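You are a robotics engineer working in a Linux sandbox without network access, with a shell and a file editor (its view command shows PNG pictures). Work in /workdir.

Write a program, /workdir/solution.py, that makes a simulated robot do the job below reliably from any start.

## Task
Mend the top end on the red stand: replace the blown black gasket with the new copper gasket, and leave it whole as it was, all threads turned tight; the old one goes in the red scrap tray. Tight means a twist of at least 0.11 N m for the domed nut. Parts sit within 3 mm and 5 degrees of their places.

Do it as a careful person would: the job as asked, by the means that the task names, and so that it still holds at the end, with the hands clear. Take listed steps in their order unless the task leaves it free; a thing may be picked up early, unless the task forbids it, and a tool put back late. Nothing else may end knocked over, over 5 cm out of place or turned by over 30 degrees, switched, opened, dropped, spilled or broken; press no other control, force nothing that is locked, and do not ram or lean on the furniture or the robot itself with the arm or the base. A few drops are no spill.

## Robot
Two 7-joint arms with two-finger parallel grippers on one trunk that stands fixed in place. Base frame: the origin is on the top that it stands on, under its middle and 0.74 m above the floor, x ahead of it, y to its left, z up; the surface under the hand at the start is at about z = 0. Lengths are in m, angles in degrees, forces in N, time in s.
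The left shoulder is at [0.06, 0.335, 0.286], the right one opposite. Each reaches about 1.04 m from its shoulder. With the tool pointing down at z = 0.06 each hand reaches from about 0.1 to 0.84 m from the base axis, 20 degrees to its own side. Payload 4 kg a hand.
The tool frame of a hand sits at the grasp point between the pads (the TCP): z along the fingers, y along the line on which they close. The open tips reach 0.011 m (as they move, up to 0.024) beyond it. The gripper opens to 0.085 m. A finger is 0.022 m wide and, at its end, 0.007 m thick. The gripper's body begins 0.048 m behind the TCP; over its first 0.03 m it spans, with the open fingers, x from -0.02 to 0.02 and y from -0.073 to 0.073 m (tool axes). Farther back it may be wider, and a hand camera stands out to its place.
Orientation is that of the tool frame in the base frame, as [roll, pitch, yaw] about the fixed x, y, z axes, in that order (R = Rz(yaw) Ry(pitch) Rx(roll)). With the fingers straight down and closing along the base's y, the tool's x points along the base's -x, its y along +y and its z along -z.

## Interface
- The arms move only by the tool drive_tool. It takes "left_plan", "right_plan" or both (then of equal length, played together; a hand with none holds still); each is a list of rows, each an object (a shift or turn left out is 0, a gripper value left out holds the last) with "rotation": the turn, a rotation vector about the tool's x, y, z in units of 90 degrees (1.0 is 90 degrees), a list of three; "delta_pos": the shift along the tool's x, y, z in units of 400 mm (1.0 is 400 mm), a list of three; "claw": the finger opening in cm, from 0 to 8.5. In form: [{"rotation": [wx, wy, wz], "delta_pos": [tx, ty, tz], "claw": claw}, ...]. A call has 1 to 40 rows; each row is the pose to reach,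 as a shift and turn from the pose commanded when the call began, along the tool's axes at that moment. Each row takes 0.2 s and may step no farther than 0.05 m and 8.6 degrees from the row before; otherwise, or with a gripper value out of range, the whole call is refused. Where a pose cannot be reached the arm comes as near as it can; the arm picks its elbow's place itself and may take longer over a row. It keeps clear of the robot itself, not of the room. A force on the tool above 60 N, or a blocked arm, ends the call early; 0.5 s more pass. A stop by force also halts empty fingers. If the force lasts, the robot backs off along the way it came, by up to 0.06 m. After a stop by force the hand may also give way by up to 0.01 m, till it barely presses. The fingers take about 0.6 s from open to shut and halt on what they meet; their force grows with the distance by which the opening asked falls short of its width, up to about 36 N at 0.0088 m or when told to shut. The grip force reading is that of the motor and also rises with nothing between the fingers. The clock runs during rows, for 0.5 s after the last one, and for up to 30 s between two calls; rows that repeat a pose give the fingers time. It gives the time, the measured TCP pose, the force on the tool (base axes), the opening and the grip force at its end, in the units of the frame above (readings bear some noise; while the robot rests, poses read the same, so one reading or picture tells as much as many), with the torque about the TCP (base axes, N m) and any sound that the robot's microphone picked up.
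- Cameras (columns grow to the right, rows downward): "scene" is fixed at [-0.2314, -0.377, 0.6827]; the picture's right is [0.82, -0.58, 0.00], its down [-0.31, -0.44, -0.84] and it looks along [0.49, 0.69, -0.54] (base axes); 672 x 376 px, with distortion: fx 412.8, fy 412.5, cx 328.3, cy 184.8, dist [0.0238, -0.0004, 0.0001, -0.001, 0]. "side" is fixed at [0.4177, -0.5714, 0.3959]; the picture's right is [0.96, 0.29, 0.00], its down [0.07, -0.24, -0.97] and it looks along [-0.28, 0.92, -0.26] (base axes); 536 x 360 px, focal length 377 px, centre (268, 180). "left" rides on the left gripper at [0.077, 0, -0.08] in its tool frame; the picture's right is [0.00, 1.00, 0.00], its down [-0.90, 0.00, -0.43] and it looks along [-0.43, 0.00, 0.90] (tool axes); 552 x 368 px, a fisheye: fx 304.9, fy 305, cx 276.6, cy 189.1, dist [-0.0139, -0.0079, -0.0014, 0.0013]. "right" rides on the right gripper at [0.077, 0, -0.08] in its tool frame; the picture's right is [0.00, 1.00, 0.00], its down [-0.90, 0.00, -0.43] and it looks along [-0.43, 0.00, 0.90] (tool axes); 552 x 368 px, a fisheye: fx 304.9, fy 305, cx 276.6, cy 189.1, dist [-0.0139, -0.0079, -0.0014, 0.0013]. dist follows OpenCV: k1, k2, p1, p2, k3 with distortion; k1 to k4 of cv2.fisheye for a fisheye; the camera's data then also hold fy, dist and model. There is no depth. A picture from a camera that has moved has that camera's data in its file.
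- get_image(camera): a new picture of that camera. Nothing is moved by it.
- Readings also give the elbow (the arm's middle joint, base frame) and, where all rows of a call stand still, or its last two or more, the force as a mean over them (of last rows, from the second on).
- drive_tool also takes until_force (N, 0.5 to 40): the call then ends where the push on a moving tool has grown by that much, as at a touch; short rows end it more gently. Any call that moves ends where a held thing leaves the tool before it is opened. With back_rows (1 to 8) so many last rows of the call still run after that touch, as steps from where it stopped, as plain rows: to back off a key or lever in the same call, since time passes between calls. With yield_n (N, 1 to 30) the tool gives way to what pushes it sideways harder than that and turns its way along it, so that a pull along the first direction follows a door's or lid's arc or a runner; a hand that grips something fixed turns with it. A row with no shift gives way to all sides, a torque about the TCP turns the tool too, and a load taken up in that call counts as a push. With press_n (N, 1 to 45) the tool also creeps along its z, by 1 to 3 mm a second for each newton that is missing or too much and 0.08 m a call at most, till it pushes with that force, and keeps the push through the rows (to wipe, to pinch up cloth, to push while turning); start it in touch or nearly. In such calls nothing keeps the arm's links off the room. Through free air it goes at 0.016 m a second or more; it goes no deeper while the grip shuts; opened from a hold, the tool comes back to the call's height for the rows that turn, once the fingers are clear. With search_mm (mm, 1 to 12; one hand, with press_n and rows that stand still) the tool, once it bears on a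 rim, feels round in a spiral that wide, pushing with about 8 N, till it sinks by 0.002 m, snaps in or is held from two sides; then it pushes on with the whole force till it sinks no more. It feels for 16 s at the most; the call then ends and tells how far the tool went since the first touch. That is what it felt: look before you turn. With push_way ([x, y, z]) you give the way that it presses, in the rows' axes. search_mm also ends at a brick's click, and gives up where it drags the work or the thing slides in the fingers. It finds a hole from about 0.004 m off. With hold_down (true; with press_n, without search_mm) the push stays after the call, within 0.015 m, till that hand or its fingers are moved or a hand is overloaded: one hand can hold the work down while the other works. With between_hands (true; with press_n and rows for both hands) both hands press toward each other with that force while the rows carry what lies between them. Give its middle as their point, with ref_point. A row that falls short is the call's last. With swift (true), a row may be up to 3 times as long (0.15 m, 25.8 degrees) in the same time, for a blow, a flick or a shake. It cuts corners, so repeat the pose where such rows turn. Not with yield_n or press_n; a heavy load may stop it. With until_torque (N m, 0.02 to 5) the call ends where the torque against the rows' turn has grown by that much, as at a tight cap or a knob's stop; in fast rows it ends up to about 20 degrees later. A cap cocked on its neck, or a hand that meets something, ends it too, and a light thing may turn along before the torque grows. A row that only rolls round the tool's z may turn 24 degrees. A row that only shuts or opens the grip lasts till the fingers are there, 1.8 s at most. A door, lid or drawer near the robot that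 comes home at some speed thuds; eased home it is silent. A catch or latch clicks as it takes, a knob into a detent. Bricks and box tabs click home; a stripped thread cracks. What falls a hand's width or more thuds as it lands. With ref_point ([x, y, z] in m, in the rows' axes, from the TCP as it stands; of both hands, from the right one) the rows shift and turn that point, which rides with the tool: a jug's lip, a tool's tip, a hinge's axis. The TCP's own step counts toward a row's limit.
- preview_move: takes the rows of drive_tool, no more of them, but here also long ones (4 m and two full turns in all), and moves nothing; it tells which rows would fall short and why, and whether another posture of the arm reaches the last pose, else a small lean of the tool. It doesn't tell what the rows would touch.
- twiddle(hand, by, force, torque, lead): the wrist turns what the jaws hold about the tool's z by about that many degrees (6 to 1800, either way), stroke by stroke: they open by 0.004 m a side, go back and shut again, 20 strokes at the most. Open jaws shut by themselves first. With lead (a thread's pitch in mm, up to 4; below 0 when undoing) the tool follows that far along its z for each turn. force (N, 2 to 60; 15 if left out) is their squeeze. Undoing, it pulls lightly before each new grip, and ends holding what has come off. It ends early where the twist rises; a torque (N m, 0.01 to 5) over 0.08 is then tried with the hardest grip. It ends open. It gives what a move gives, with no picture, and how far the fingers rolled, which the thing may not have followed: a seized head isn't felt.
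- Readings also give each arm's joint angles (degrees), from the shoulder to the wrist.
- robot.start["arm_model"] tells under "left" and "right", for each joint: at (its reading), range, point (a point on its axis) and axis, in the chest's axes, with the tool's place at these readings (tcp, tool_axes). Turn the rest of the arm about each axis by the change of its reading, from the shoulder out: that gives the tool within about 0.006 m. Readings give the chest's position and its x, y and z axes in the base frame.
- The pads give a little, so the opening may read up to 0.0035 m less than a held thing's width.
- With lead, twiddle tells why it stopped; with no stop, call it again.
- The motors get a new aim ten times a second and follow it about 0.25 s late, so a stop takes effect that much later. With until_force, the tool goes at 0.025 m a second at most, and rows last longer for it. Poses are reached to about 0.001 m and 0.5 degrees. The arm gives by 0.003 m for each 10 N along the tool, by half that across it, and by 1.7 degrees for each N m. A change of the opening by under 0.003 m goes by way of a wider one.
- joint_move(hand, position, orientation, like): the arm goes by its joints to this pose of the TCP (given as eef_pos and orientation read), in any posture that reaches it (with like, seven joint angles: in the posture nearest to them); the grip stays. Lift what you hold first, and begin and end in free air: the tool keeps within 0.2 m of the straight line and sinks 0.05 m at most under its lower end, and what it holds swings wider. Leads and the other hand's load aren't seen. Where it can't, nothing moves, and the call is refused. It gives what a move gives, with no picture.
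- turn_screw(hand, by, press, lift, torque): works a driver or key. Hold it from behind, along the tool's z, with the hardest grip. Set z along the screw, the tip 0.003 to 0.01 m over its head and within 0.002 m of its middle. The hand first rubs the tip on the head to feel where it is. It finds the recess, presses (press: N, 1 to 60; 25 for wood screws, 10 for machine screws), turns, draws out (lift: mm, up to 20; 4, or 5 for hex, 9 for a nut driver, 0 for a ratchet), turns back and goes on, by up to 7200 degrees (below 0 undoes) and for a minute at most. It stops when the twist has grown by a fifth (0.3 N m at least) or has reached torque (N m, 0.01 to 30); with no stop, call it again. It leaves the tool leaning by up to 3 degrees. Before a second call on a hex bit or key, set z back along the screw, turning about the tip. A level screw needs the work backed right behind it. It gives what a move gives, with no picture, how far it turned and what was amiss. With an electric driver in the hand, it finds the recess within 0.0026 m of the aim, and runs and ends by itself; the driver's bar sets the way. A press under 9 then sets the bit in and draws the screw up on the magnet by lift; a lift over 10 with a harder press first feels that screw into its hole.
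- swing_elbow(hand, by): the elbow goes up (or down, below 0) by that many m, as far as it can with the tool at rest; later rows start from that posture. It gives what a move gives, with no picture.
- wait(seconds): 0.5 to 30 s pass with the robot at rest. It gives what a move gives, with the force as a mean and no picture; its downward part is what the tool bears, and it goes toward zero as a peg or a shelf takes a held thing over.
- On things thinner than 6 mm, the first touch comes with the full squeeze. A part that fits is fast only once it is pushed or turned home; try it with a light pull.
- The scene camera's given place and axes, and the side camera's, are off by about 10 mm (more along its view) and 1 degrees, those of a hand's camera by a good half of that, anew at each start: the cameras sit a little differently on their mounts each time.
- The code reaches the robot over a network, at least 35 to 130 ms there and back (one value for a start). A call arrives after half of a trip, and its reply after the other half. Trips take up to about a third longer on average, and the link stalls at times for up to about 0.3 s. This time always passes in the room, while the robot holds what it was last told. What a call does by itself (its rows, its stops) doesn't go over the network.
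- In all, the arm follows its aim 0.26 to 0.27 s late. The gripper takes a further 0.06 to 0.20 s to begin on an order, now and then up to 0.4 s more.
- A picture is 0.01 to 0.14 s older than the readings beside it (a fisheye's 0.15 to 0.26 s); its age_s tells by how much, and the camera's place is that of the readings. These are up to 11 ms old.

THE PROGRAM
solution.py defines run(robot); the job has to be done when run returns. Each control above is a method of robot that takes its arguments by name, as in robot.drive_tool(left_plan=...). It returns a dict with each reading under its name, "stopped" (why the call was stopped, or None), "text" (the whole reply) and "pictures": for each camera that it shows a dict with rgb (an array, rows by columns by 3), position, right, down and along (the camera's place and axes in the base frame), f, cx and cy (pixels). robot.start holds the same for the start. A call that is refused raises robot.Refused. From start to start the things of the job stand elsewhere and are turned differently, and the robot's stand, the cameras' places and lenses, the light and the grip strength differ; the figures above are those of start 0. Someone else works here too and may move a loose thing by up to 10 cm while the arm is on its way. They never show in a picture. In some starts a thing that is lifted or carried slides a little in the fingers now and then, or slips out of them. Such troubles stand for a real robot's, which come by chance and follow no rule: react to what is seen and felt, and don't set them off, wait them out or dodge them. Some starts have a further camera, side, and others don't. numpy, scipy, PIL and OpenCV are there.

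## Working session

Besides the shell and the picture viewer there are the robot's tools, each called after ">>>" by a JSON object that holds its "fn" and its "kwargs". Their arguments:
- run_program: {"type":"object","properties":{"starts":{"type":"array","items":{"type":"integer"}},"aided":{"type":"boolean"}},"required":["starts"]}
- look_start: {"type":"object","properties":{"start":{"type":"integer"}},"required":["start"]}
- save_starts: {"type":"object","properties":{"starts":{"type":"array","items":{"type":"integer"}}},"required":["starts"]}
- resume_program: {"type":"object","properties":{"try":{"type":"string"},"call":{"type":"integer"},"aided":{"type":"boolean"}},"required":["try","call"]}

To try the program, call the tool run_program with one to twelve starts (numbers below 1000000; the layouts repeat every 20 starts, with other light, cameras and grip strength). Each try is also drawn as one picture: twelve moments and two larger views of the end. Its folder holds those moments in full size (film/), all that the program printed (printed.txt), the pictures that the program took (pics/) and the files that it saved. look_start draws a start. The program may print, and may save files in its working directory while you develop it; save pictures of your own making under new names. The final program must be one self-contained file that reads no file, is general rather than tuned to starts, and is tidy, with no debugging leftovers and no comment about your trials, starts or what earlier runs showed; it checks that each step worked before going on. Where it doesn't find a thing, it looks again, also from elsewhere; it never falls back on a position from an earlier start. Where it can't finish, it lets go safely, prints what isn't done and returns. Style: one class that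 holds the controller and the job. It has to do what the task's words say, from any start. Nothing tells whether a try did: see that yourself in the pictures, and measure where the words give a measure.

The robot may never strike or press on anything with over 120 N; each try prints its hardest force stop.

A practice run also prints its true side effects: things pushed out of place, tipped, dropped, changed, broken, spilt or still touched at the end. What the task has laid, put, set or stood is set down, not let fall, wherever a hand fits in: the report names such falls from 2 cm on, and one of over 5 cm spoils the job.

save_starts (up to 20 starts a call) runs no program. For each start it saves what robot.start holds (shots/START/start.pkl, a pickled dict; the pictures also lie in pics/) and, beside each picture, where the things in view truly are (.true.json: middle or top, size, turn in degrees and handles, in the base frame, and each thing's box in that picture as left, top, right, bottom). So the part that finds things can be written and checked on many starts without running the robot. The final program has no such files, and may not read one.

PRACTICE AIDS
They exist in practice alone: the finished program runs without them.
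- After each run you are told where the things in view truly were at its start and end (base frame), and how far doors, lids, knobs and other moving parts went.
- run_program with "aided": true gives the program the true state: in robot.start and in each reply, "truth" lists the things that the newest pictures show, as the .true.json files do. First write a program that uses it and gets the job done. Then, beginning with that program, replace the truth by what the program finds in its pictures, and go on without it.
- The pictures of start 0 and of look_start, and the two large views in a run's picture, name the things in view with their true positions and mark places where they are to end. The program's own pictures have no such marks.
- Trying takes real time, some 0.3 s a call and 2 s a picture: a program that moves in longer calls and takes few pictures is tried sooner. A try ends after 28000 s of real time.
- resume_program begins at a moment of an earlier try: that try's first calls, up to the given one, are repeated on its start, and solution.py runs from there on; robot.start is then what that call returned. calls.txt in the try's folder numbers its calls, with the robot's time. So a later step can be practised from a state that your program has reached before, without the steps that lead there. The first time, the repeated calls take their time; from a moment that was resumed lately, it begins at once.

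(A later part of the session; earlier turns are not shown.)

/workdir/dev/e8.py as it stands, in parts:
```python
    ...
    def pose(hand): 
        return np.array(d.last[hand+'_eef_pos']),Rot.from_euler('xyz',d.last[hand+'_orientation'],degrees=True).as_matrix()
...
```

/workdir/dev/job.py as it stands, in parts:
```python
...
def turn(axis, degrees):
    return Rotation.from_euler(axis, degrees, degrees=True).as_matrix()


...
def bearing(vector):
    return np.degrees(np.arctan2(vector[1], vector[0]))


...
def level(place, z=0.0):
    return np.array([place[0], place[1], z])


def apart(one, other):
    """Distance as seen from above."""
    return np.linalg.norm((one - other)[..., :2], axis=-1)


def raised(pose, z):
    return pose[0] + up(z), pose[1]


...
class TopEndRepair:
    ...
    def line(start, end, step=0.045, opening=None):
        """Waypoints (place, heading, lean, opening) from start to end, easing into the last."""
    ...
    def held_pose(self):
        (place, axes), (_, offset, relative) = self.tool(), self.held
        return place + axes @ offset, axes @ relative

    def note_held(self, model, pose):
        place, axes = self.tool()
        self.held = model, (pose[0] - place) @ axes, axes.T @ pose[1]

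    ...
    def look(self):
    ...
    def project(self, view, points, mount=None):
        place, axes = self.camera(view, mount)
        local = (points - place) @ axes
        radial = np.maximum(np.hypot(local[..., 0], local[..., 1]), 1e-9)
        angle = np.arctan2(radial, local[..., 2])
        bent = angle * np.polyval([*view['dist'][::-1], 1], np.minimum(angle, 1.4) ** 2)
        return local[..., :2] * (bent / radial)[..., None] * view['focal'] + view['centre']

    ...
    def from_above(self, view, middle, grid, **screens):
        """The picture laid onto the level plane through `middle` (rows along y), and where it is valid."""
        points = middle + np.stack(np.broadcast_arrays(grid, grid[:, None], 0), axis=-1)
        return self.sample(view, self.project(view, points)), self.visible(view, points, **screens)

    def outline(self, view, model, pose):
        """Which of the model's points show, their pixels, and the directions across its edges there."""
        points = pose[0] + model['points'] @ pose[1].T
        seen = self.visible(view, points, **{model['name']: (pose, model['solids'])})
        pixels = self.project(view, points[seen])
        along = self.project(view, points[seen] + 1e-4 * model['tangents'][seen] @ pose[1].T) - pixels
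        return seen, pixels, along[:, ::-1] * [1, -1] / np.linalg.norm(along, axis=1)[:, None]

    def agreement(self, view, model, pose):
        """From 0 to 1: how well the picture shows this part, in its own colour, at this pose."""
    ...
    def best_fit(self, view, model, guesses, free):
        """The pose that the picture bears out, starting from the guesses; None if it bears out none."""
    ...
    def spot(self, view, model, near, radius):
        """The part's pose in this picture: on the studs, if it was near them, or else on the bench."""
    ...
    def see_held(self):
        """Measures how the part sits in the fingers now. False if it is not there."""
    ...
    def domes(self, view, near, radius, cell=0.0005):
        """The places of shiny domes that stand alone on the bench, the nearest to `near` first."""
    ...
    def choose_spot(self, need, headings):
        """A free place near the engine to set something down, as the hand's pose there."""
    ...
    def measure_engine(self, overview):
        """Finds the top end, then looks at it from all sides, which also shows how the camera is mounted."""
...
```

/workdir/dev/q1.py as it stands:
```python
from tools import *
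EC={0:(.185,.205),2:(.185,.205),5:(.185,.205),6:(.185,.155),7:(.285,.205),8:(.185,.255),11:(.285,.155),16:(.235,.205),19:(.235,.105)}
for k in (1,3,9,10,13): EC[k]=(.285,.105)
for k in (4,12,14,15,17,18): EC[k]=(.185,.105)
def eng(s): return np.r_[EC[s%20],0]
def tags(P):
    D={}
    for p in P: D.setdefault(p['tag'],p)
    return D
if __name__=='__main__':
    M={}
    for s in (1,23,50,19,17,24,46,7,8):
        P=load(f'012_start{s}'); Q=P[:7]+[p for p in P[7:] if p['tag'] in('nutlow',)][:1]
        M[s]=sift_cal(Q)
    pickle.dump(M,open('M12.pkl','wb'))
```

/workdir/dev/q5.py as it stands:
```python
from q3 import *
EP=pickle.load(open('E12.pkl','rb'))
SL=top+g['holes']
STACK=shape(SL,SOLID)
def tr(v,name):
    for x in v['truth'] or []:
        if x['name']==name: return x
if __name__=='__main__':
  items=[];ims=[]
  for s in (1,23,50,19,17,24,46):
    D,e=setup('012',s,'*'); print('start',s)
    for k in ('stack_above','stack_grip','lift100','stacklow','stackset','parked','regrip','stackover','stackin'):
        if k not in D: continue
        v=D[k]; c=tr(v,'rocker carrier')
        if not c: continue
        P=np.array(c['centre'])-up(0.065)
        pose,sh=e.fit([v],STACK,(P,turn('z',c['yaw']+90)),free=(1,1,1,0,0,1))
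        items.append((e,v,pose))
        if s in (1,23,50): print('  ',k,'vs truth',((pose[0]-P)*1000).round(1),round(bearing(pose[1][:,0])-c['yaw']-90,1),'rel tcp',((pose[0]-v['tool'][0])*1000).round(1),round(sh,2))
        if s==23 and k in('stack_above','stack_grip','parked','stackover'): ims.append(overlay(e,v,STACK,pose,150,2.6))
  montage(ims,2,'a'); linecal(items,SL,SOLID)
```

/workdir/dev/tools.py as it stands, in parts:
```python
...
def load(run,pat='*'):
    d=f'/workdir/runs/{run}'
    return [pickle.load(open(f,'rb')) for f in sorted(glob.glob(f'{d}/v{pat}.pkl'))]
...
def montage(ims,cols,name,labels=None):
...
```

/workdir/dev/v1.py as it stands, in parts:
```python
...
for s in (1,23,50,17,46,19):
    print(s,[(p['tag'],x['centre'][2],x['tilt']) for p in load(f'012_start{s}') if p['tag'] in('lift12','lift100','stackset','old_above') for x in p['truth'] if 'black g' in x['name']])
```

```bash
cd /workdir/dev; cat q6.py | head -20; cat > t0.py <<'E'
from q1 import *
import job, time, json
from job import *
class Fake:
    class Refused(Exception): pass
    def __init__(s,p): s.start=p; s.p=p
    def get_image(s,camera): return {'pictures':{'right':s.p}}
    def preview_move(s,**k): return {}
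def ctl(p):
    p=dict(p); p.setdefault('right_joint angles',[0]*7)
    return TopEndRepair(Fake(p))
def view(c,p):
    c.robot.p=p; c.reading=p; v=c.look(); v['tag']=p['tag']; v['rgb']=p['rgb']; v['truth']=p.get('truth'); return v
def things(s):
    T={}
    for f in glob.glob(f'/workdir/shots/{s%20}/pics/*.true.json'):
        for x in json.load(open(f))['things']: T[x['name']]=x
    return T
def tr(v,name):
    for x in v['truth'] or []:
        if x['name']==name: return x
def over(c,v,model,pose,half=130,zoom=2.5):
    seen,px,n=c.outline(v,model,pose); u,w=c.project(v,pose[0][None])[0]
    M=np.array([[zoom,0,-(u-half)*zoom],[0,zoom,-(w-half)*zoom]],float)
    im=cv2.warpAffine(v['rgb'],M,(int(2*half*zoom),)*2,flags=cv2.INTER_CUBIC); im=(255*(im/255.)**0.7).astype(np.uint8)
    for p in px: cv2.circle(im,tuple(np.rint(M@[*p,1]).astype(int)),1,(0,255,0),-1)
    return im
if __name__=='__main__':
    P=load('012_start1'); print([p['tag'] for p in P]); print(P[0].keys())
    for r in sorted(glob.glob('/workdir/runs/008*')): print(r,[p['tag'] for p in load(os.path.basename(r))][:9])
    print(things(1))
E
python t0.py
```

```text
from q5 import *
GL=g['gout']+g['gtab']+g['gholes']+g['gbore']+g['gslot']
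GAS=shape(GL); NEW=shape(GL+g['gring'])
def gtrue(x):
    R=turn('z',x['yaw']+90); return np.array(x['centre'])+R@[0,0.0105,-0.001],R
if __name__=='__main__':
  items=[];ims=[]
  for s in (1,23,50,19,17,24,46):
    D,e=setup('012',s,'*'); print('start',s)
    for k in ('old_above','old_grip','old_up','old_tray','old_left','new_above','new_grip','new_up','new_over','new_in','new_above2'):
        if k not in D: continue
        v=D[k]; c=tr(v,'new copper gasket' if 'new' in k else 'blown black gasket')
        if not c: continue
        P,R=gtrue(c); m=NEW if 'new' in k else GAS
        pose,sh=e.fit([v],m,(P,R),free=(1,1,1,1,1,1))
        if 'new' in k: items.append((e,v,pose))
        if s in (1,23,50,17): print('  ',k,'vs truth',((pose[0]-P)*1000).round(1),Rotation.from_matrix(pose[1]@R.T).as_rotvec(degrees=True).round(1),c.get('tilt'),'rel tcp',((pose[0]-v['tool'][0])@turn('z',bearing(v['tool'][1][:,0]))*1000).round(1),round(sh,2))
        if s==23 and k in('old_tray','new_above','new_over','new_above2'): ims.append(overlay(e,v,m,pose,150 if k in('old_tray','new_over') else 75,2.6 if k in('old_tray','new_over') else 5.2))
  montage(ims,2,'a'); linecal(items,GL+g['gring'],[])
['survey180', 'eng180', 'eng90', 'eng0', 'survey0', 'eng-90', 'abovenut', 'nutheld', 'nutlow', 'nutset', 'abovenut', 'nutheld', 'nutlow', 'nutset', 'abovenut', 'nutheld', 'nutlow', 'nutset', 'abovenut', 'nutheld', 'nutlow', 'nutset', 'stack_above', 'stack_open', 'stack_grip', 'lift12', 'lift100', 'stacklow', 'stackset', 'cyl0', 'cyl-90', 'old_above', 'old_near', 'old_open', 'old_grip', 'old_up15', 'old_up', 'old_tray', 'old_left', 'new_above', 'new_grip', 'new_up', 'new_over', 'new_in', 'new_mid', 'new_down', 'new_left', 'new_above2', 'parked', 'regrip', 'reup', 'stackover', 'stackin', 'stackmid',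 'stackhome', 'nutabove', 'nutgrip', 'overstud', 'onstud', 'on', 'on', 'seated', 'done', 'nutabove', 'nutgrip', 'overstud', 'onstud', 'on', 'on', 'seated', 'done', 'nutabove', 'nutgrip', 'overstud', 'onstud', 'on', 'on', 'seated', 'done', 'nutabove', 'nutgrip', 'overstud', 'onstud', 'on', 'on', 'seated', 'done', 'end']
dict_keys(['position', 'right', 'down', 'along', 'f', 'cx', 'cy', 'fy', 'dist', 'model', 'age_s', 'rgb', 't', 'right_eef_pos', 'right_orientation', 'right_contact_force', 'right_moment', 'right_opening', 'right_grasp_force', 'right_joint angles', 'right_elbow', 'truth', 'tag', 'cam'])
/workdir/runs/008_start0 ['survey180', 'eng180', 'eng90', 'eng0', 'survey0', 'eng-90']
/workdir/runs/008_start11 ['survey180', 'eng180', 'eng90', 'eng0', 'survey0', 'eng-90', 'g0', 'g1', 'g2']
/workdir/runs/008_start15 ['survey180', 'eng180', 'eng90', 'eng0', 'survey0', 'eng-90', 'g0', 'g1', 'g2']
/workdir/runs/008_start17 ['survey180', 'eng180', 'eng90', 'eng0', 'survey0', 'eng-90', 'g0', 'g1', 'g2']
/workdir/runs/008_start19 ['survey180', 'eng180', 'eng90', 'eng0', 'survey0', 'eng-90', 'g0', 'g1', 'g2']
/workdir/runs/008_start7 ['survey180', 'eng180', 'eng90', 'eng0', 'survey0', 'eng-90', 'g0', 'g1', 'g2']
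/workdir/runs/008_start8 ['survey180', 'eng180', 'eng90', 'eng0', 'survey0', 'eng-90']
/workdir/runs/008_start9 ['survey180', 'eng180', 'eng90', 'eng0', 'survey0', 'eng-90', 'g0', 'g1', 'g2']
{'new copper gasket': {'name': 'new copper gasket', 'centre': [0.415, -0.07, 0.021], 'size': [0.125, 0.071, 0.002], 'yaw': -90.0, 'tilt': 0, 'foot_top_z': [0.02, 0.022], 'box': [94, 146, 152, 183]}, 'finned cylinder head': {'name': 'finned cylinder head', 'centre': [0.284, 0.109, 0.129], 'size': [0.107, 0.094, 0.063], 'yaw': -90.0, 'tilt': 0, 'foot_top_z': [0.097, 0.161], 'box': [144, 61, 232, 135]}, 'camshaft': {'name': 'camshaft', 'centre': [0.285, 0.115, 0.151], 'size': [0.072, 0.04, 0.04], 'yaw': -90.0, 'tilt': 0, 'foot_top_z': [0.131, 0.172], 'box': [206, 84, 217, 117]}, 'rocker carrier': {'name': 'rocker carrier', 'centre': [0.285, 0.105, 0.162], 'size': [0.076, 0.066, 0.049], 'yaw': -90.0, 'tilt': 0, 'foot_top_z': [0.137, 0.186], 'box': [143, 74, 213, 133]}, 'domed nut': {'name': 'domed nut', 'centre': [0.309, 0.076, 0.182], 'size': [0.017, 0.017, 0.018], 'yaw': -90.0, 'tilt': 0, 'foot_top_z': [0.173, 0.191], 'box': [145, 118, 161, 134]}, 'blown black gasket': {'name': 'blown black gasket', 'centre': [0.285, 0.095, 0.097], 'size': [0.125, 0.071, 0.002], 'yaw': -90.0, 'tilt': 0, 'foot_top_z': [0.096, 0.098]}, 'scrap tray': {'name': 'scrap tray', 'top': [0.281, -0.058, 0.004], 'size': [0.164, 0.119], 'yaw': -99.0}, 'top end leaflet': {'name': 'top end leaflet', 'centre': [0.596, 0.035, 0.133], 'size': [0.42, 0.193, 0.265], 'yaw': -86.0, 'tilt': 0, 'foot_top_z': [0.0, 0.265], 'box': [51, 193, 293, 369]}}
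```

```bash
cd /workdir/dev; cat > t1.py <<'E'
from t0 import *
RUNS=[('012',s) for s in (1,23,50,19,17,24,46,7,8)]+[('008',s) for s in (0,9,11,15)]
class Rep(TopEndRepair):
    def stow_left_arm(s,a): pass
    def first_reachable(s,h): return next(iter(h))
    def travel(s,*a,**k): return True
    def look(s):
        p=s.queue.pop(0); s.robot.p=p; s.reading=p; v=super().look(); v['rgb']=p['rgb']; v['tag']=p['tag']; s.seen.append(v); return v
def survey(run,s):
    P=load(f'{run}_start{s}'); p=dict(P[0]); c=Rep(Fake(p)); c.queue=list(P[:6]); c.seen=[]
    t=time.time(); ok=c.measure_engine(c.look()); return c,ok,time.time()-t,P
if __name__=='__main__':
  ims=[];S={}
  for run,s in RUNS:
    try: c,ok,dt,P=survey(run,s)
    except Exception as e:
        import traceback; traceback.print_exc(); continue
    T=things(s); print(s,ok,round(dt,1),end=' ')
    if not ok: print(); continue
    g=T['new copper gasket']; G=np.array(g['centre'])+turn('z',g['yaw']+90)@[0,0.0105,-0.001]
    print('eng',((c.engine[0]-eng(s))*1e3)[:2].round(1),round(bearing(c.engine[1][:,0]),1),'agr',[round(c.agreement(v,ENGINE,c.engine),2) for v in c.seen],
      'tray',((c.poses['scrap tray'][0]-T['scrap tray']['top'])*1e3)[:2].round(1),'gask',((c.poses['new gasket'][0]-G)*1e3).round(1),'head',(c.taken['head'][0]-c.engine[0]).round(3)[:2])
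    S[s]=(c.mount,c.engine,dict(c.poses),c.bench,dict(c.taken))
    spots=[]
    for n in range(4):
        pl,h,_=c.choose_spot(NUT_ROOM,np.arange(-180,180,15)); c.taken[n]=level(pl),0.016; spots.append((pl,h))
    grid=np.arange(-110,111)*CELL
    im,_=c.from_above(c.seen[0],c.engine[0],grid); im2,ok2=c.from_above(c.seen[4],c.engine[0],grid)
    im=np.where(_[...,None],im,im2); im=np.clip((np.maximum(im,0)/2.5)**0.7*255,0,255).astype(np.uint8)
    im=cv2.resize(im,None,fx=2,fy=2,interpolation=cv2.INTER_CUBIC)
    for key,col in(('ground',(255,255,0)),('air',(255,0,255))):
        cs,_=cv2.findContours(cv2.resize((c.bench[key]>0).astype(np.uint8),None,fx=2,fy=2,interpolation=0),cv2.RETR_LIST,cv2.CHAIN_APPROX_NONE); cv2.drawContours(im,cs,-1,col,1)
    px=lambda p: tuple(np.rint(((p-c.engine[0])[:2]/CELL+110)*2).astype(int))
    for m,r in c.taken.values(): cv2.circle(im,px(m),int(r/CELL*2),(0,255,0),1)
    for pl,h in spots: cv2.line(im,px(pl),px(pl+turn('z',h)@[0.08,0,0]),(255,255,255),1)
    ims.append(im[::-1])
  pickle.dump(S,open('S.pkl','wb'))
  montage(ims[:6],3,'a'); montage(ims[6:],4,'b')
E
python t1.py
```

```text
1 True 9.2 eng [-0.5  0.1] -0.1 agr [0.73, 0.82, 0.89, 0.86, 0.72, 0.85] tray [-0.8  1. ] gask [-1.8  0.   3.2] head [-0.135  0.   ]
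23 True 9.0 eng [ 1.2 -0. ] 0.4 agr [0.71, 0.82, 0.9, 0.81, 0.73, 0.81] tray [ 1.5 -0.6] gask [ 1.7 -0.3  3.6] head [-0.135  0.   ]
50 True 9.8 eng [0.2 0.8] -0.1 agr [0.7, 0.82, 0.89, 0.8, 0.71, 0.81] tray [-2.   3.9] gask [-2.7  2.1  3.1] head [-0.135  0.   ]
19 True 10.2 eng [ 0.4 -0.1] 0.0 agr [0.78, 0.82, 0.89, 0.78, 0.74, 0.83] tray [-0.3  1.1] gask [-1.4  0.6  3.1] head [0.135 0.   ]
17 True 9.9 eng [0.2 0.6] 0.1 agr [0.77, 0.82, 0.91, 0.86, 0.75, 0.85] tray [1.3 1.4] gask [0.2 1.3 1.3] head [0.135 0.   ]
24 True 9.6 eng [-0.6  0.3] -0.0 agr [0.75, 0.82, 0.89, 0.8, 0.67, 0.85] tray [-0.5  0.8] gask [-1.4  1.1  4.1] head [0.135 0.   ]
46 True 9.9 eng [-1.  -0.3] 0.2 agr [0.83, 0.84, 0.91, 0.81, 0.79, 0.84] tray [-0.3  0.3] gask [-1.5  0.4  5.4] head [0.135 0.012]
7 True 10.6 eng [-0.6 -0.8] -0.1 agr [0.79, 0.84, 0.89, 0.79, 0.76, 0.84] tray [-1.7 -0.2] gask [-1.  -1.7  2.2] head [-0.135 -0.003]
8 True 10.6 eng [-0.7 -0.4] -0.0 agr [0.83, 0.82, 0.89, 0.85, 0.75, 0.85] tray [0.4 0.4] gask [-1.4 -1.4  3. ] head [0.135 0.012]
0 True 9.9 eng [ 0.6 -0.1] 0.1 agr [0.83, 0.81, 0.9, 0.86, 0.69, 0.81] tray [0.6 0.5] gask [-0.5  0.1  2.1] head [0.135 0.   ]
9 True 9.1 eng [ 0.1 -0.8] -0.0 agr [0.74, 0.84, 0.91, 0.86, 0.75, 0.84] tray [-1.5 -0.2] gask [-1.  -1.   3.6] head [-0.135  0.   ]
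11 True 9.6 eng [0.5 0.4] 0.2 agr [0.79, 0.85, 0.89, 0.83, 0.76, 0.84] tray [-0.4  1. ] gask [0.3 0.7 3.2] head [0.135 0.   ]
15 True 9.7 eng [ 0.5 -0.1] -0.1 agr [0.76, 0.85, 0.9, 0.8, 0.65, 0.84] tray [-0.3  1.1] gask [-2.1  0.1  4.6] head [-0.222  0.042]
```

View /workdir/pics/a.png

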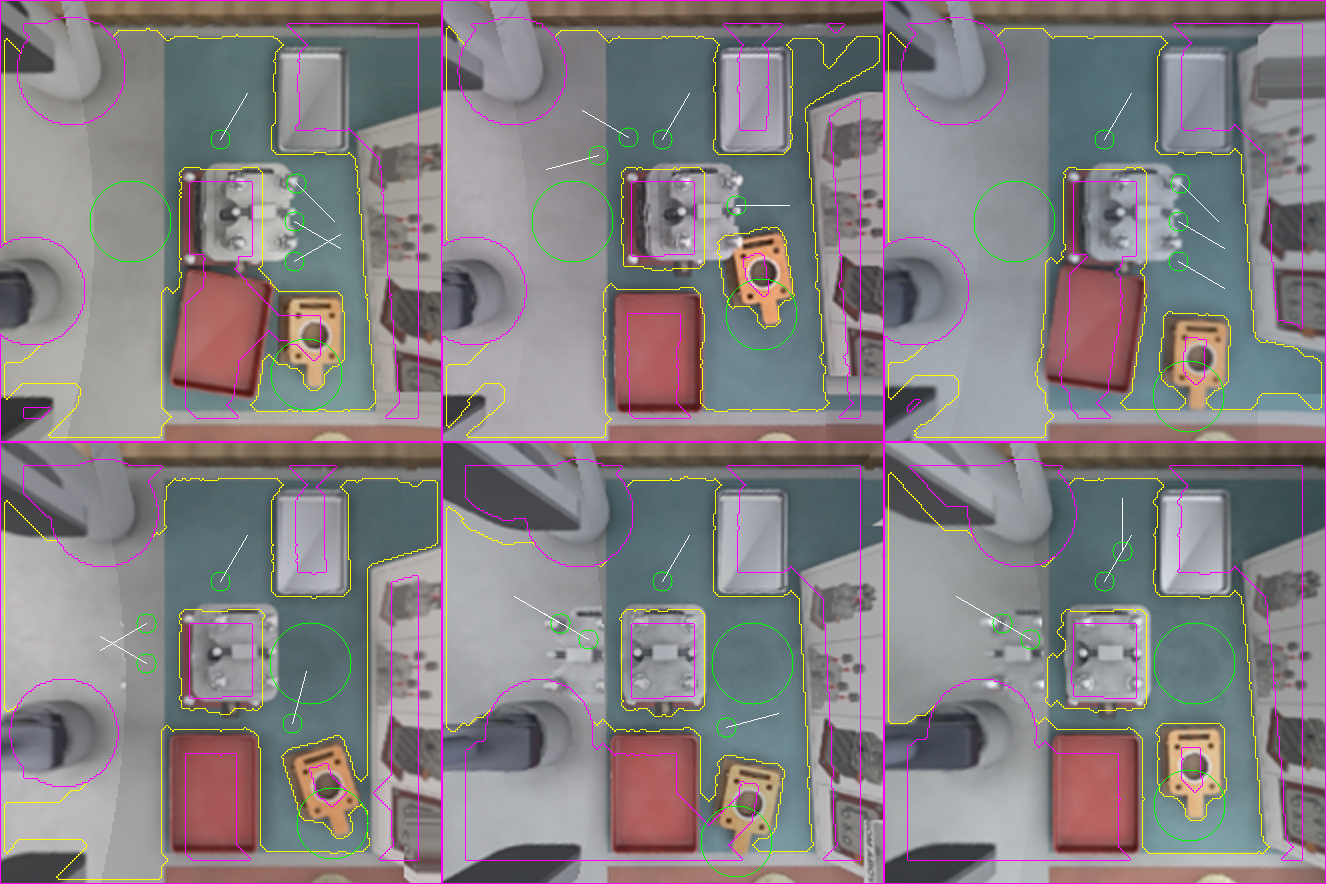

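View /workdir/pics/b.png

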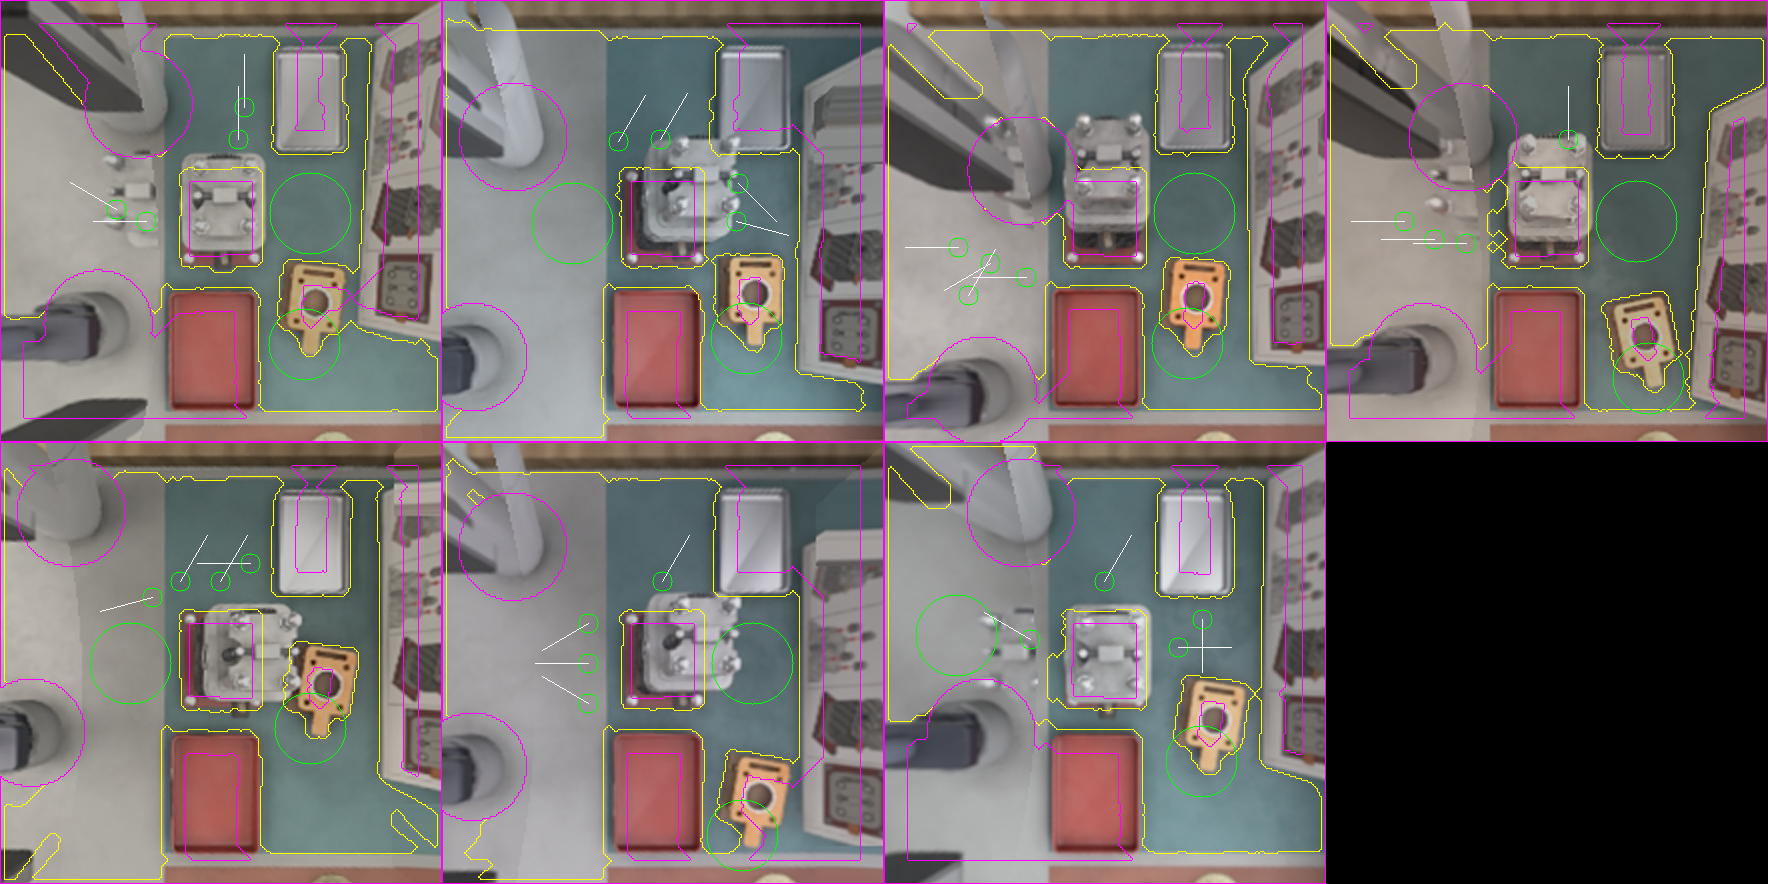

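```bash
cd /workdir/dev; cat > t2.py <<'E'
from t0 import *
S=pickle.load(open('S.pkl','rb'))
def setup(s):
    P=load(f'012_start{s}'); c=ctl(P[0]); c.mount,c.engine,c.poses,c.bench,c.taken=S[s]; c.poses=dict(c.poses); c.gasket_seat=raised(c.engine,GASKET_SEAT); return c,P,tags(P)
def gtrue(x):
    R=turn('z',x['yaw']+90); return np.array(x['centre'])+R@[0,0.0105,-0.001],R
def truth(v,m):
    if m is HEAD:
        x=tr(v,'rocker carrier'); return x and (np.array(x['centre'])-up(0.065),turn('z',x['yaw']+90))
    if m is TRAY:
        x=tr(v,'scrap tray'); return x and (level(x['top']),turn('z',x['yaw']+90))
    x=tr(v,'new copper gasket' if m is NEW_GASKET else 'blown black gasket'); return x and gtrue(x)
def rep(c,v,m,pose,t):
    T=truth(v,m)
    if pose is None: return f"{v['tag']}:{m['name']} NONE {time.time()-t:.1f}s"
    e='' if not T else f"{((pose[0]-T[0])*1e3).round(1).tolist()} {Rotation.from_matrix(pose[1]@T[1].T).as_rotvec(degrees=True).round(1).tolist()}"
    return f"{v['tag']}:{m['name'][:3]} {c.agreement(v,m,pose):.2f} {e} {time.time()-t:.1f}s".replace(', ',',')
if __name__=='__main__':
  for s in (1,23,50,19,17,24,46):
    c,P,D=setup(s); print('--',s)
    for k,m in (('stack_above',HEAD),('stackset',HEAD),('parked',HEAD),('stackhome',HEAD),('old_above',OLD_GASKET),('old_left',TRAY),('old_left',OLD_GASKET),('new_above',NEW_GASKET),('new_above2',NEW_GASKET),('end',OLD_GASKET)):
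        if k not in D: continue
        v=view(c,D[k]); T=truth(v,m); t=time.time()
        near=(T[0] if T else c.poses[m['name']][0])+[0.002,-0.002,0]
        pose=c.spot(v,m,near,0.03); print('  ',rep(c,v,m,pose,t))
E
python t2.py
```

```text
-- 1
   stack_above:hea 0.82 [-1.5,0.4,0.7] [0.0,0.0,-0.9] 0.0s
   stackset:hea 0.82 [-0.3,0.5,0.5] [0.0,0.0,0.2] 0.3s
   parked:hea 0.86 [-0.0,0.4,0.2] [0.0,0.0,0.1] 0.2s
   stackhome:hea 0.85 [-0.8,0.4,1.0] [0.0,0.0,0.0] 0.0s
   old_above:old 0.70 [-0.4,0.2,0.2] [0.0,0.0,-0.1] 0.0s
   old_left:scr 0.95 [-1.9,-0.7,0.0] [0.0,0.0,0.0] 0.1s
   old_left:old 0.94 [-0.1,-0.1,-0.2] [0.3,-0.4,-0.2] 0.1s
   new_above:new 0.97 [-0.4,0.1,0.9] [0.0,0.0,0.0] 0.1s
   new_above2:new 0.97 [-0.8,0.1,1.2] [0.0,0.0,0.3] 0.0s
   end:old 0.92 [-0.4,-0.2,0.0] [-0.7,-0.0,-0.1] 0.1s
-- 23
   stack_above:hea 0.80 [0.4,0.3,0.7] [0.0,0.0,-0.5] 0.0s
   stackset:hea 0.85 [0.7,-0.2,0.3] [0.0,0.0,0.4] 0.2s
   parked:hea 0.87 [1.0,-0.0,0.0] [0.0,0.0,0.5] 0.2s
   stackhome:hea 0.85 [0.7,0.7,0.6] [0.0,0.0,0.4] 0.0s
   old_above:old 0.61 [0.6,0.3,-1.2] [0.0,0.0,0.3] 0.0s
   old_left:scr 0.95 [-0.7,0.5,0.0] [-0.0,-0.0,-179.4] 0.1s
   old_left:old 0.94 [1.1,0.7,-0.1] [-0.5,-0.6,0.1] 0.1s
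   new_above:new 0.98 [1.1,0.9,0.5] [0.0,0.0,0.1] 0.1s
   new_above2:new 0.98 [1.0,0.4,0.1] [0.0,0.0,0.3] 0.0s
   end:old 0.92 [3.1,0.1,0.4] [-0.4,-0.1,0.2] 0.1s
-- 50
   stack_above:hea 0.74 [-0.5,0.9,0.5] [0.0,0.0,-0.0] 0.0s
   stackset:hea 0.85 [-0.3,1.1,0.1] [0.0,0.0,0.0] 0.3s
   parked:hea 0.85 [-0.9,1.2,-1.0] [0.0,0.0,0.1] 0.3s
   stackhome:hea 0.81 [0.4,1.1,0.4] [0.0,0.0,-0.2] 0.0s
   old_above:old 0.65 [0.5,1.2,-0.2] [0.0,0.0,-0.2] 0.0s
   old_left:scr 0.95 [1.1,-0.2,0.0] [0.0,0.0,0.6] 0.1s
   old_left:old 0.93 [1.1,0.7,-1.1] [0.0,0.0,-0.3] 0.1s
   new_above:new 0.97 [0.1,1.0,0.1] [0.0,0.0,-0.3] 0.1s
   new_above2:new 0.97 [1.1,0.5,1.4] [0.0,0.0,-0.3] 0.0s
-- 19
   stack_above:hea 0.82 [1.1,-0.8,-0.0] [0.0,0.0,-0.9] 0.0s
   stackset:hea 0.90 [0.7,-0.4,-0.5] [0.0,0.0,0.1] 0.2s
   old_above:old 0.68 [-0.1,0.3,-0.8] [0.0,0.0,0.1] 0.0s
-- 17
   stack_above:hea 0.76 [-0.3,0.5,0.4] [0.0,0.0,0.2] 0.0s
   stackset:hea 0.91 [-0.1,0.7,0.1] [0.0,0.0,0.2] 0.2s
   old_above:old 0.72 [0.2,0.9,1.0] [0.0,0.0,-0.0] 0.0s
-- 24
   stack_above:hea 0.77 [-1.4,0.4,0.7] [0.0,0.0,-0.0] 0.0s
   stackset:hea 0.92 [-0.7,-0.6,-0.7] [0.0,0.0,0.1] 0.2s
   old_above:old 0.76 [-0.4,-0.3,6.1] [26.2,0.0,-0.3] 1.4s
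-- 46
   stack_above:hea 0.83 [-0.8,0.4,0.5] [0.0,0.0,0.1] 0.0s
   stackset:hea 0.90 [-0.9,0.5,-0.0] [0.0,0.0,0.3] 0.2s
   old_above:old 0.65 [-0.9,0.6,-0.2] [0.0,0.0,0.2] 0.0s
```

```bash
cd /workdir/dev; python - <<'E'
from t0 import *
for s in (1,23,50,19,17,24,46):
    P=load(f'012_start{s}'); E=eng(s)
    print(s,[(np.round(np.array(p['right_eef_pos'])-E,4).tolist(),[x['foot_top_z'] for x in p['truth'] if x['name']=='domed nut' and apart(np.array(x['centre']),np.array(p['right_eef_pos']))<0.01]) for p in P if p['tag']=='nutset'][:4])
E
```

```text
1 [([0.1352, -0.0001, 0.0801], [[0.0, 0.018]]), ([0.1353, -0.0394, 0.0803], [[0.0, 0.018]]), ([0.1355, 0.0392, 0.0803], [[0.0, 0.018]]), ([0.0004, 0.1451, 0.0815], [[0.0, 0.018]])]
23 [([0.1354, 0.0199, 0.0816], [[0.0, 0.018]]), ([0.0004, 0.1448, 0.0807], [[0.0, 0.018]]), ([-0.04, 0.1452, 0.0802], [[0.0, 0.018]]), ([-0.0792, 0.1349, 0.0803], [[0.0, 0.018]])]
50 [([0.1351, -0.0004, 0.0806], [[0.0, 0.018]]), ([0.135, -0.0403, 0.0803], [[0.0, 0.018]]), ([0.1349, 0.0397, 0.0801], [[0.0, 0.018]]), ([-0.0009, 0.1451, 0.0807], [[0.0, 0.018]])]
19 [([-0.1353, 0.0097, 0.0809], [[0.0, 0.018]]), ([-0.135, 0.0495, 0.0788], [[0.0, 0.018]]), ([0.0003, 0.1436, 0.0792], [[0.0, 0.018]]), ([0.0354, 0.1642, 0.0805], [[0.0, 0.018]])]
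17 [([-0.135, 0.0397, 0.0793], [[0.0, 0.018]]), ([0.0203, 0.1454, 0.0812], [[0.0, 0.018]]), ([0.1248, -0.0956, 0.0804], [[0.0, 0.018]]), ([0.1642, -0.0893, 0.08], [[0.0, 0.018]])]
24 [([-0.1355, 0.04, 0.0797], [[0.0, 0.018]]), ([0.0208, 0.1445, 0.0799], [[0.0, 0.018]]), ([0.0343, 0.1852, 0.0805], [[0.0, 0.018]]), ([0.1949, -0.2246, 0.08], [[0.0, 0.018]])]
46 [([0.1348, -0.0007, 0.0801], [[0.0, 0.018]]), ([0.135, 0.0401, 0.0807], [[0.0, 0.018]]), ([0.0339, 0.1444, 0.0802], [[0.0, 0.018]]), ([0.1647, -0.0298, 0.0804], [[0.0, 0.018]])]
```

```bash
cd /workdir/dev; cat > t3.py <<'E'
from t2 import *
for s in (1,23,50,19,17,24,46):
    c,P,D=setup(s); print('--',s)
    for m,g,ks in ((HEAD,'stack_grip',('lift12','lift100','stacklow')),(HEAD,'regrip',('reup','stackover','stackin','stackmid')),(OLD_GASKET,'old_grip',('old_up15','old_up','old_tray')),(NEW_GASKET,'new_grip',('new_up','new_over','new_in','new_mid','new_down'))):
        if g not in D: continue
        c.held=None; v=view(c,D[g]); T=truth(v,m)
        if not T: continue
        if m is OLD_GASKET:
            t=time.time(); print('  close',rep(c,view(c,D['old_open']),m,c.best_fit(view(c,D['old_open']),m,[c.gasket_seat],'xyZ'),t)); v=view(c,D[g])
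        c.note_held(m,(T[0]+[0.0007,-0.0005,0.0005],T[1]))
        for k in ks:
            if k not in D: continue
            c.robot.p=c.reading=D[k]; t=time.time(); ok=c.see_held(); v=view(c,D[k])
            print('  ',rep(c,v,m,c.held_pose() if ok else None,t))
            if k=='old_tray':
                t=time.time(); print('  ',rep(c,v,TRAY,c.spot(v,TRAY,c.poses['scrap tray'][0],0.03),t))
    c.held=None; out=[]
    for p in P:
        if p['tag'] in('nutset','nutabove'):
            v=view(c,p); near=level(p['right_eef_pos']); t=time.time(); d=c.domes(v,near,0.012)
            T=[np.array(x['centre']) for x in p['truth'] if x['name']=='domed nut' and apart(np.array(x['centre']),near)<0.01]
            out.append((len(d),((d[0]-T[0])[:2]*1e3).round(1).tolist() if d and T else None))
    print('  domes',str(out).replace(', ',','),round(time.time()-t,2))
E
python t3.py
```

```text
-- 1
   lift12:hea 0.78 [-1.1,0.2,1.5] [-0.1,-0.0,-0.1] 0.1s
   lift100:hea 0.80 [-0.4,0.5,1.3] [-0.1,-0.0,-0.3] 0.1s
   stacklow:hea 0.79 [-0.3,0.8,1.1] [-0.1,-0.0,-0.2] 0.1s
   reup:hea 0.79 [-0.8,0.8,0.8] [0.2,-0.1,0.0] 0.1s
   stackover:hea 0.78 [-0.7,1.2,1.3] [-0.1,0.0,0.0] 0.0s
   stackin:hea 0.76 [-1.0,0.4,1.9] [-0.1,0.0,-0.1] 0.1s
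   stackmid:hea 0.79 [-0.8,0.3,1.3] [-0.1,-0.1,0.0] 0.0s
  close old_open:old 0.72 [-1.0,0.3,0.0] [0.0,0.0,-0.0] 0.0s
   old_up15:old 0.76 [-0.5,0.1,2.1] [0.2,-0.0,-0.2] 0.0s
   old_up:old 0.87 [-0.0,0.3,0.6] [-0.3,-0.0,-0.1] 0.0s
   old_tray:old 0.90 [0.0,0.3,0.8] [0.0,0.1,-0.2] 0.0s
   old_tray:scr 0.98 [-1.3,-0.8,0.0] [0.0,0.0,-0.3] 0.1s
   new_up:new 0.98 [-0.0,0.2,0.6] [-0.1,0.0,0.1] 0.0s
   new_over:new 0.85 [-0.5,0.6,0.7] [-0.2,-0.0,0.4] 0.0s
   new_in:new 0.82 [-0.9,0.9,1.1] [-0.3,-0.0,0.3] 0.0s
   new_mid:new 0.87 [-0.3,0.2,1.5] [-0.2,-0.0,0.2] 0.0s
   new_down:new 0.91 [0.1,0.9,1.2] [-0.0,-0.0,0.3] 0.0s
  domes [(1,[0.7,-0.1]),(1,[0.8,-0.4]),(1,[1.0,-1.3]),(1,[0.9,0.1]),(1,[0.5,0.0]),(1,[0.8,-0.2]),(1,[0.7,-0.9]),(1,[1.0,-0.4])] 0.02
-- 23
   lift12:hea 0.77 [1.0,0.0,1.2] [-0.2,-0.0,0.2] 0.0s
   lift100:hea 0.74 [0.6,0.6,1.2] [-0.2,-0.0,0.2] 0.1s
   stacklow:hea 0.77 [0.5,-0.4,1.7] [-1.2,-0.1,0.4] 0.1s
   reup:hea 0.74 [1.1,1.1,1.0] [-0.1,-0.4,0.3] 0.1s
   stackover:hea 0.72 [1.6,0.7,1.2] [-0.2,-0.4,0.3] 0.1s
   stackin:hea 0.72 [1.3,0.7,0.8] [-0.4,-0.4,0.3] 0.0s
   stackmid:hea 0.74 [1.1,0.4,0.7] [-0.5,-0.4,0.4] 0.0s
  close old_open:old 0.72 [0.6,0.2,0.0] [0.0,0.0,0.2] 0.0s
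   old_up15:old 0.69 [1.4,0.4,0.5] [-0.6,-0.0,0.0] 0.1s
   old_up:old 0.85 [0.7,0.4,0.5] [-0.5,-0.0,0.2] 0.0s
   old_tray:old 0.87 [0.3,0.9,0.6] [-0.4,-0.0,0.1] 0.0s
   old_tray:scr 0.94 [1.2,-0.8,0.0] [0.0,0.0,178.9] 0.1s
   new_up:new 0.98 [0.1,0.8,0.4] [-0.2,-0.0,0.4] 0.0s
   new_over:new 0.86 [0.5,1.0,0.7] [-0.2,0.3,0.6] 0.0s
   new_in:new 0.88 [0.3,0.8,0.8] [-0.3,0.4,0.6] 0.0s
   new_mid:new 0.88 [0.5,1.0,0.7] [-0.3,0.3,0.6] 0.0s
   new_down:new 0.92 [0.2,1.0,1.2] [-0.3,0.4,0.7] 0.0s
  domes [(1,[2.9,-1.1]),(1,[3.4,0.3]),(1,[3.0,0.2]),(1,[1.3,-0.1]),(1,[2.8,-0.8]),(1,[2.8,0.4]),(1,[2.2,0.5]),(1,[2.0,-0.4])] 0.02
-- 50
   lift12:hea 0.75 [0.1,0.9,0.9] [-0.2,-0.0,-0.0] 0.1s
   lift100:hea 0.72 [0.4,0.4,0.3] [-0.3,0.0,0.0] 0.1s
   stacklow:hea 0.75 [0.8,0.9,0.6] [-0.2,-0.0,-0.0] 0.1s
   reup:hea 0.77 [0.3,0.5,0.7] [-0.2,0.0,0.2] 0.1s
   stackover:hea 0.74 [0.7,1.0,0.4] [-0.3,0.0,0.1] 0.0s
   stackin:hea 0.74 [1.0,1.1,0.4] [-0.3,0.1,0.1] 0.0s
   stackmid:hea 0.75 [0.1,1.3,1.1] [-0.3,0.0,0.2] 0.0s
  close old_open:old 0.69 [0.7,0.3,0.0] [0.0,0.0,-0.2] 0.0s
   old_up15:old 0.71 [0.9,0.5,0.3] [0.4,0.0,-0.5] 0.1s
   old_up:old 0.88 [1.2,0.5,-0.5] [-0.2,0.0,-0.3] 0.0s
   old_tray:old 0.89 [0.7,1.0,0.1] [-0.3,0.0,-0.2] 0.0s
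   old_tray:scr 0.93 [-0.8,0.4,0.0] [0.0,0.0,1.2] 0.1s
   new_up:new 0.98 [0.4,1.2,-0.2] [-0.1,0.0,-0.3] 0.0s
   new_over:new 0.88 [0.4,1.3,0.5] [0.0,0.1,0.3] 0.0s
   new_in:new 0.88 [0.6,1.3,-0.2] [0.1,0.1,0.3] 0.0s
   new_mid:new 0.91 [0.8,1.0,0.2] [0.0,0.0,-0.2] 0.0s
   new_down:new 0.92 [1.1,0.8,0.3] [0.2,0.0,-0.2] 0.0s
  domes [(1,[1.1,0.1]),(1,[0.5,0.2]),(1,[1.4,0.2]),(1,[1.6,1.1]),(1,[2.0,0.3]),(1,[0.8,0.6]),(1,[1.9,0.3])] 0.02
-- 19
   lift12:hea 0.85 [0.2,0.4,0.3] [0.1,0.0,0.1] 0.0s
   lift100:hea 0.83 [0.7,-0.6,0.6] [0.1,0.0,0.1] 0.0s
   stacklow:hea 0.88 [-0.1,-0.4,0.1] [0.1,0.0,0.0] 0.0s
  close old_open:old 0.74 [0.1,-0.9,0.0] [0.0,0.0,0.1] 0.0s
   old_up15:old 0.73 [0.7,-0.1,0.0] [-0.5,-0.0,-0.0] 0.0s
   old_up:old 0.80 [0.4,-0.1,-1.9] [-8.8,0.1,0.1] 0.1s
  domes [(1,[0.2,-0.3]),(1,[1.0,-0.5]),(1,[1.3,-0.4]),(1,[0.4,0.7])] 0.02
-- 17
   lift12:hea 0.79 [-0.4,0.5,0.5] [-0.0,0.1,0.2] 0.0s
   lift100:hea 0.79 [-0.5,0.9,0.3] [-0.1,0.1,0.2] 0.0s
   stacklow:hea 0.83 [-0.5,-0.1,1.0] [-0.9,0.2,0.1] 0.1s
  close old_open:old 0.81 [0.2,0.8,0.0] [0.0,0.0,-0.1] 0.0s
   old_up15:old 0.73 [-0.6,0.3,0.4] [-0.3,-0.0,0.2] 0.0s
   old_up:old 0.81 [0.1,1.0,0.3] [-0.3,-0.0,0.1] 0.0s
  domes [(1,[0.5,0.7]),(1,[1.3,0.9]),(1,[1.3,0.9]),(1,[0.7,0.2])] 0.02
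-- 24
   lift12:hea 0.76 [-1.0,0.4,0.9] [-0.3,-0.0,-0.1] 0.0s
   lift100:hea 0.78 [-0.4,-0.3,1.6] [-0.1,-0.0,-0.3] 0.0s
   stacklow:hea 0.84 [-0.5,-0.9,0.8] [-0.5,-0.0,-0.2] 0.0s
  close old_open:old gasket NONE 0.0s
   old_up15:old gasket NONE 1.2s
   old_up:old gasket NONE 1.2s
  domes [(1,[0.0,0.0]),(1,[2.3,0.0]),(1,[2.3,0.2]),(1,[0.9,-0.1])] 0.02
-- 46
   lift12:hea 0.71 [-0.2,-0.3,0.8] [-0.5,-0.0,0.4] 0.0s
   lift100:hea 0.72 [-0.7,0.0,1.5] [-0.5,0.0,0.4] 0.0s
   stacklow:hea 0.72 [-1.0,0.0,1.3] [-0.6,-0.0,0.3] 0.0s
  close old_open:old 0.72 [-1.0,-0.1,0.0] [0.0,0.0,0.1] 0.0s
   old_up15:old 0.73 [-0.2,1.1,0.8] [-1.1,0.0,-0.2] 0.0s
   old_up:old 0.85 [-1.1,0.5,-0.2] [-0.7,0.0,-0.2] 0.0s
  domes [(1,[0.8,0.3]),(1,[0.0,0.1]),(1,[0.9,-0.1]),(1,[0.7,-0.3])] 0.02
```

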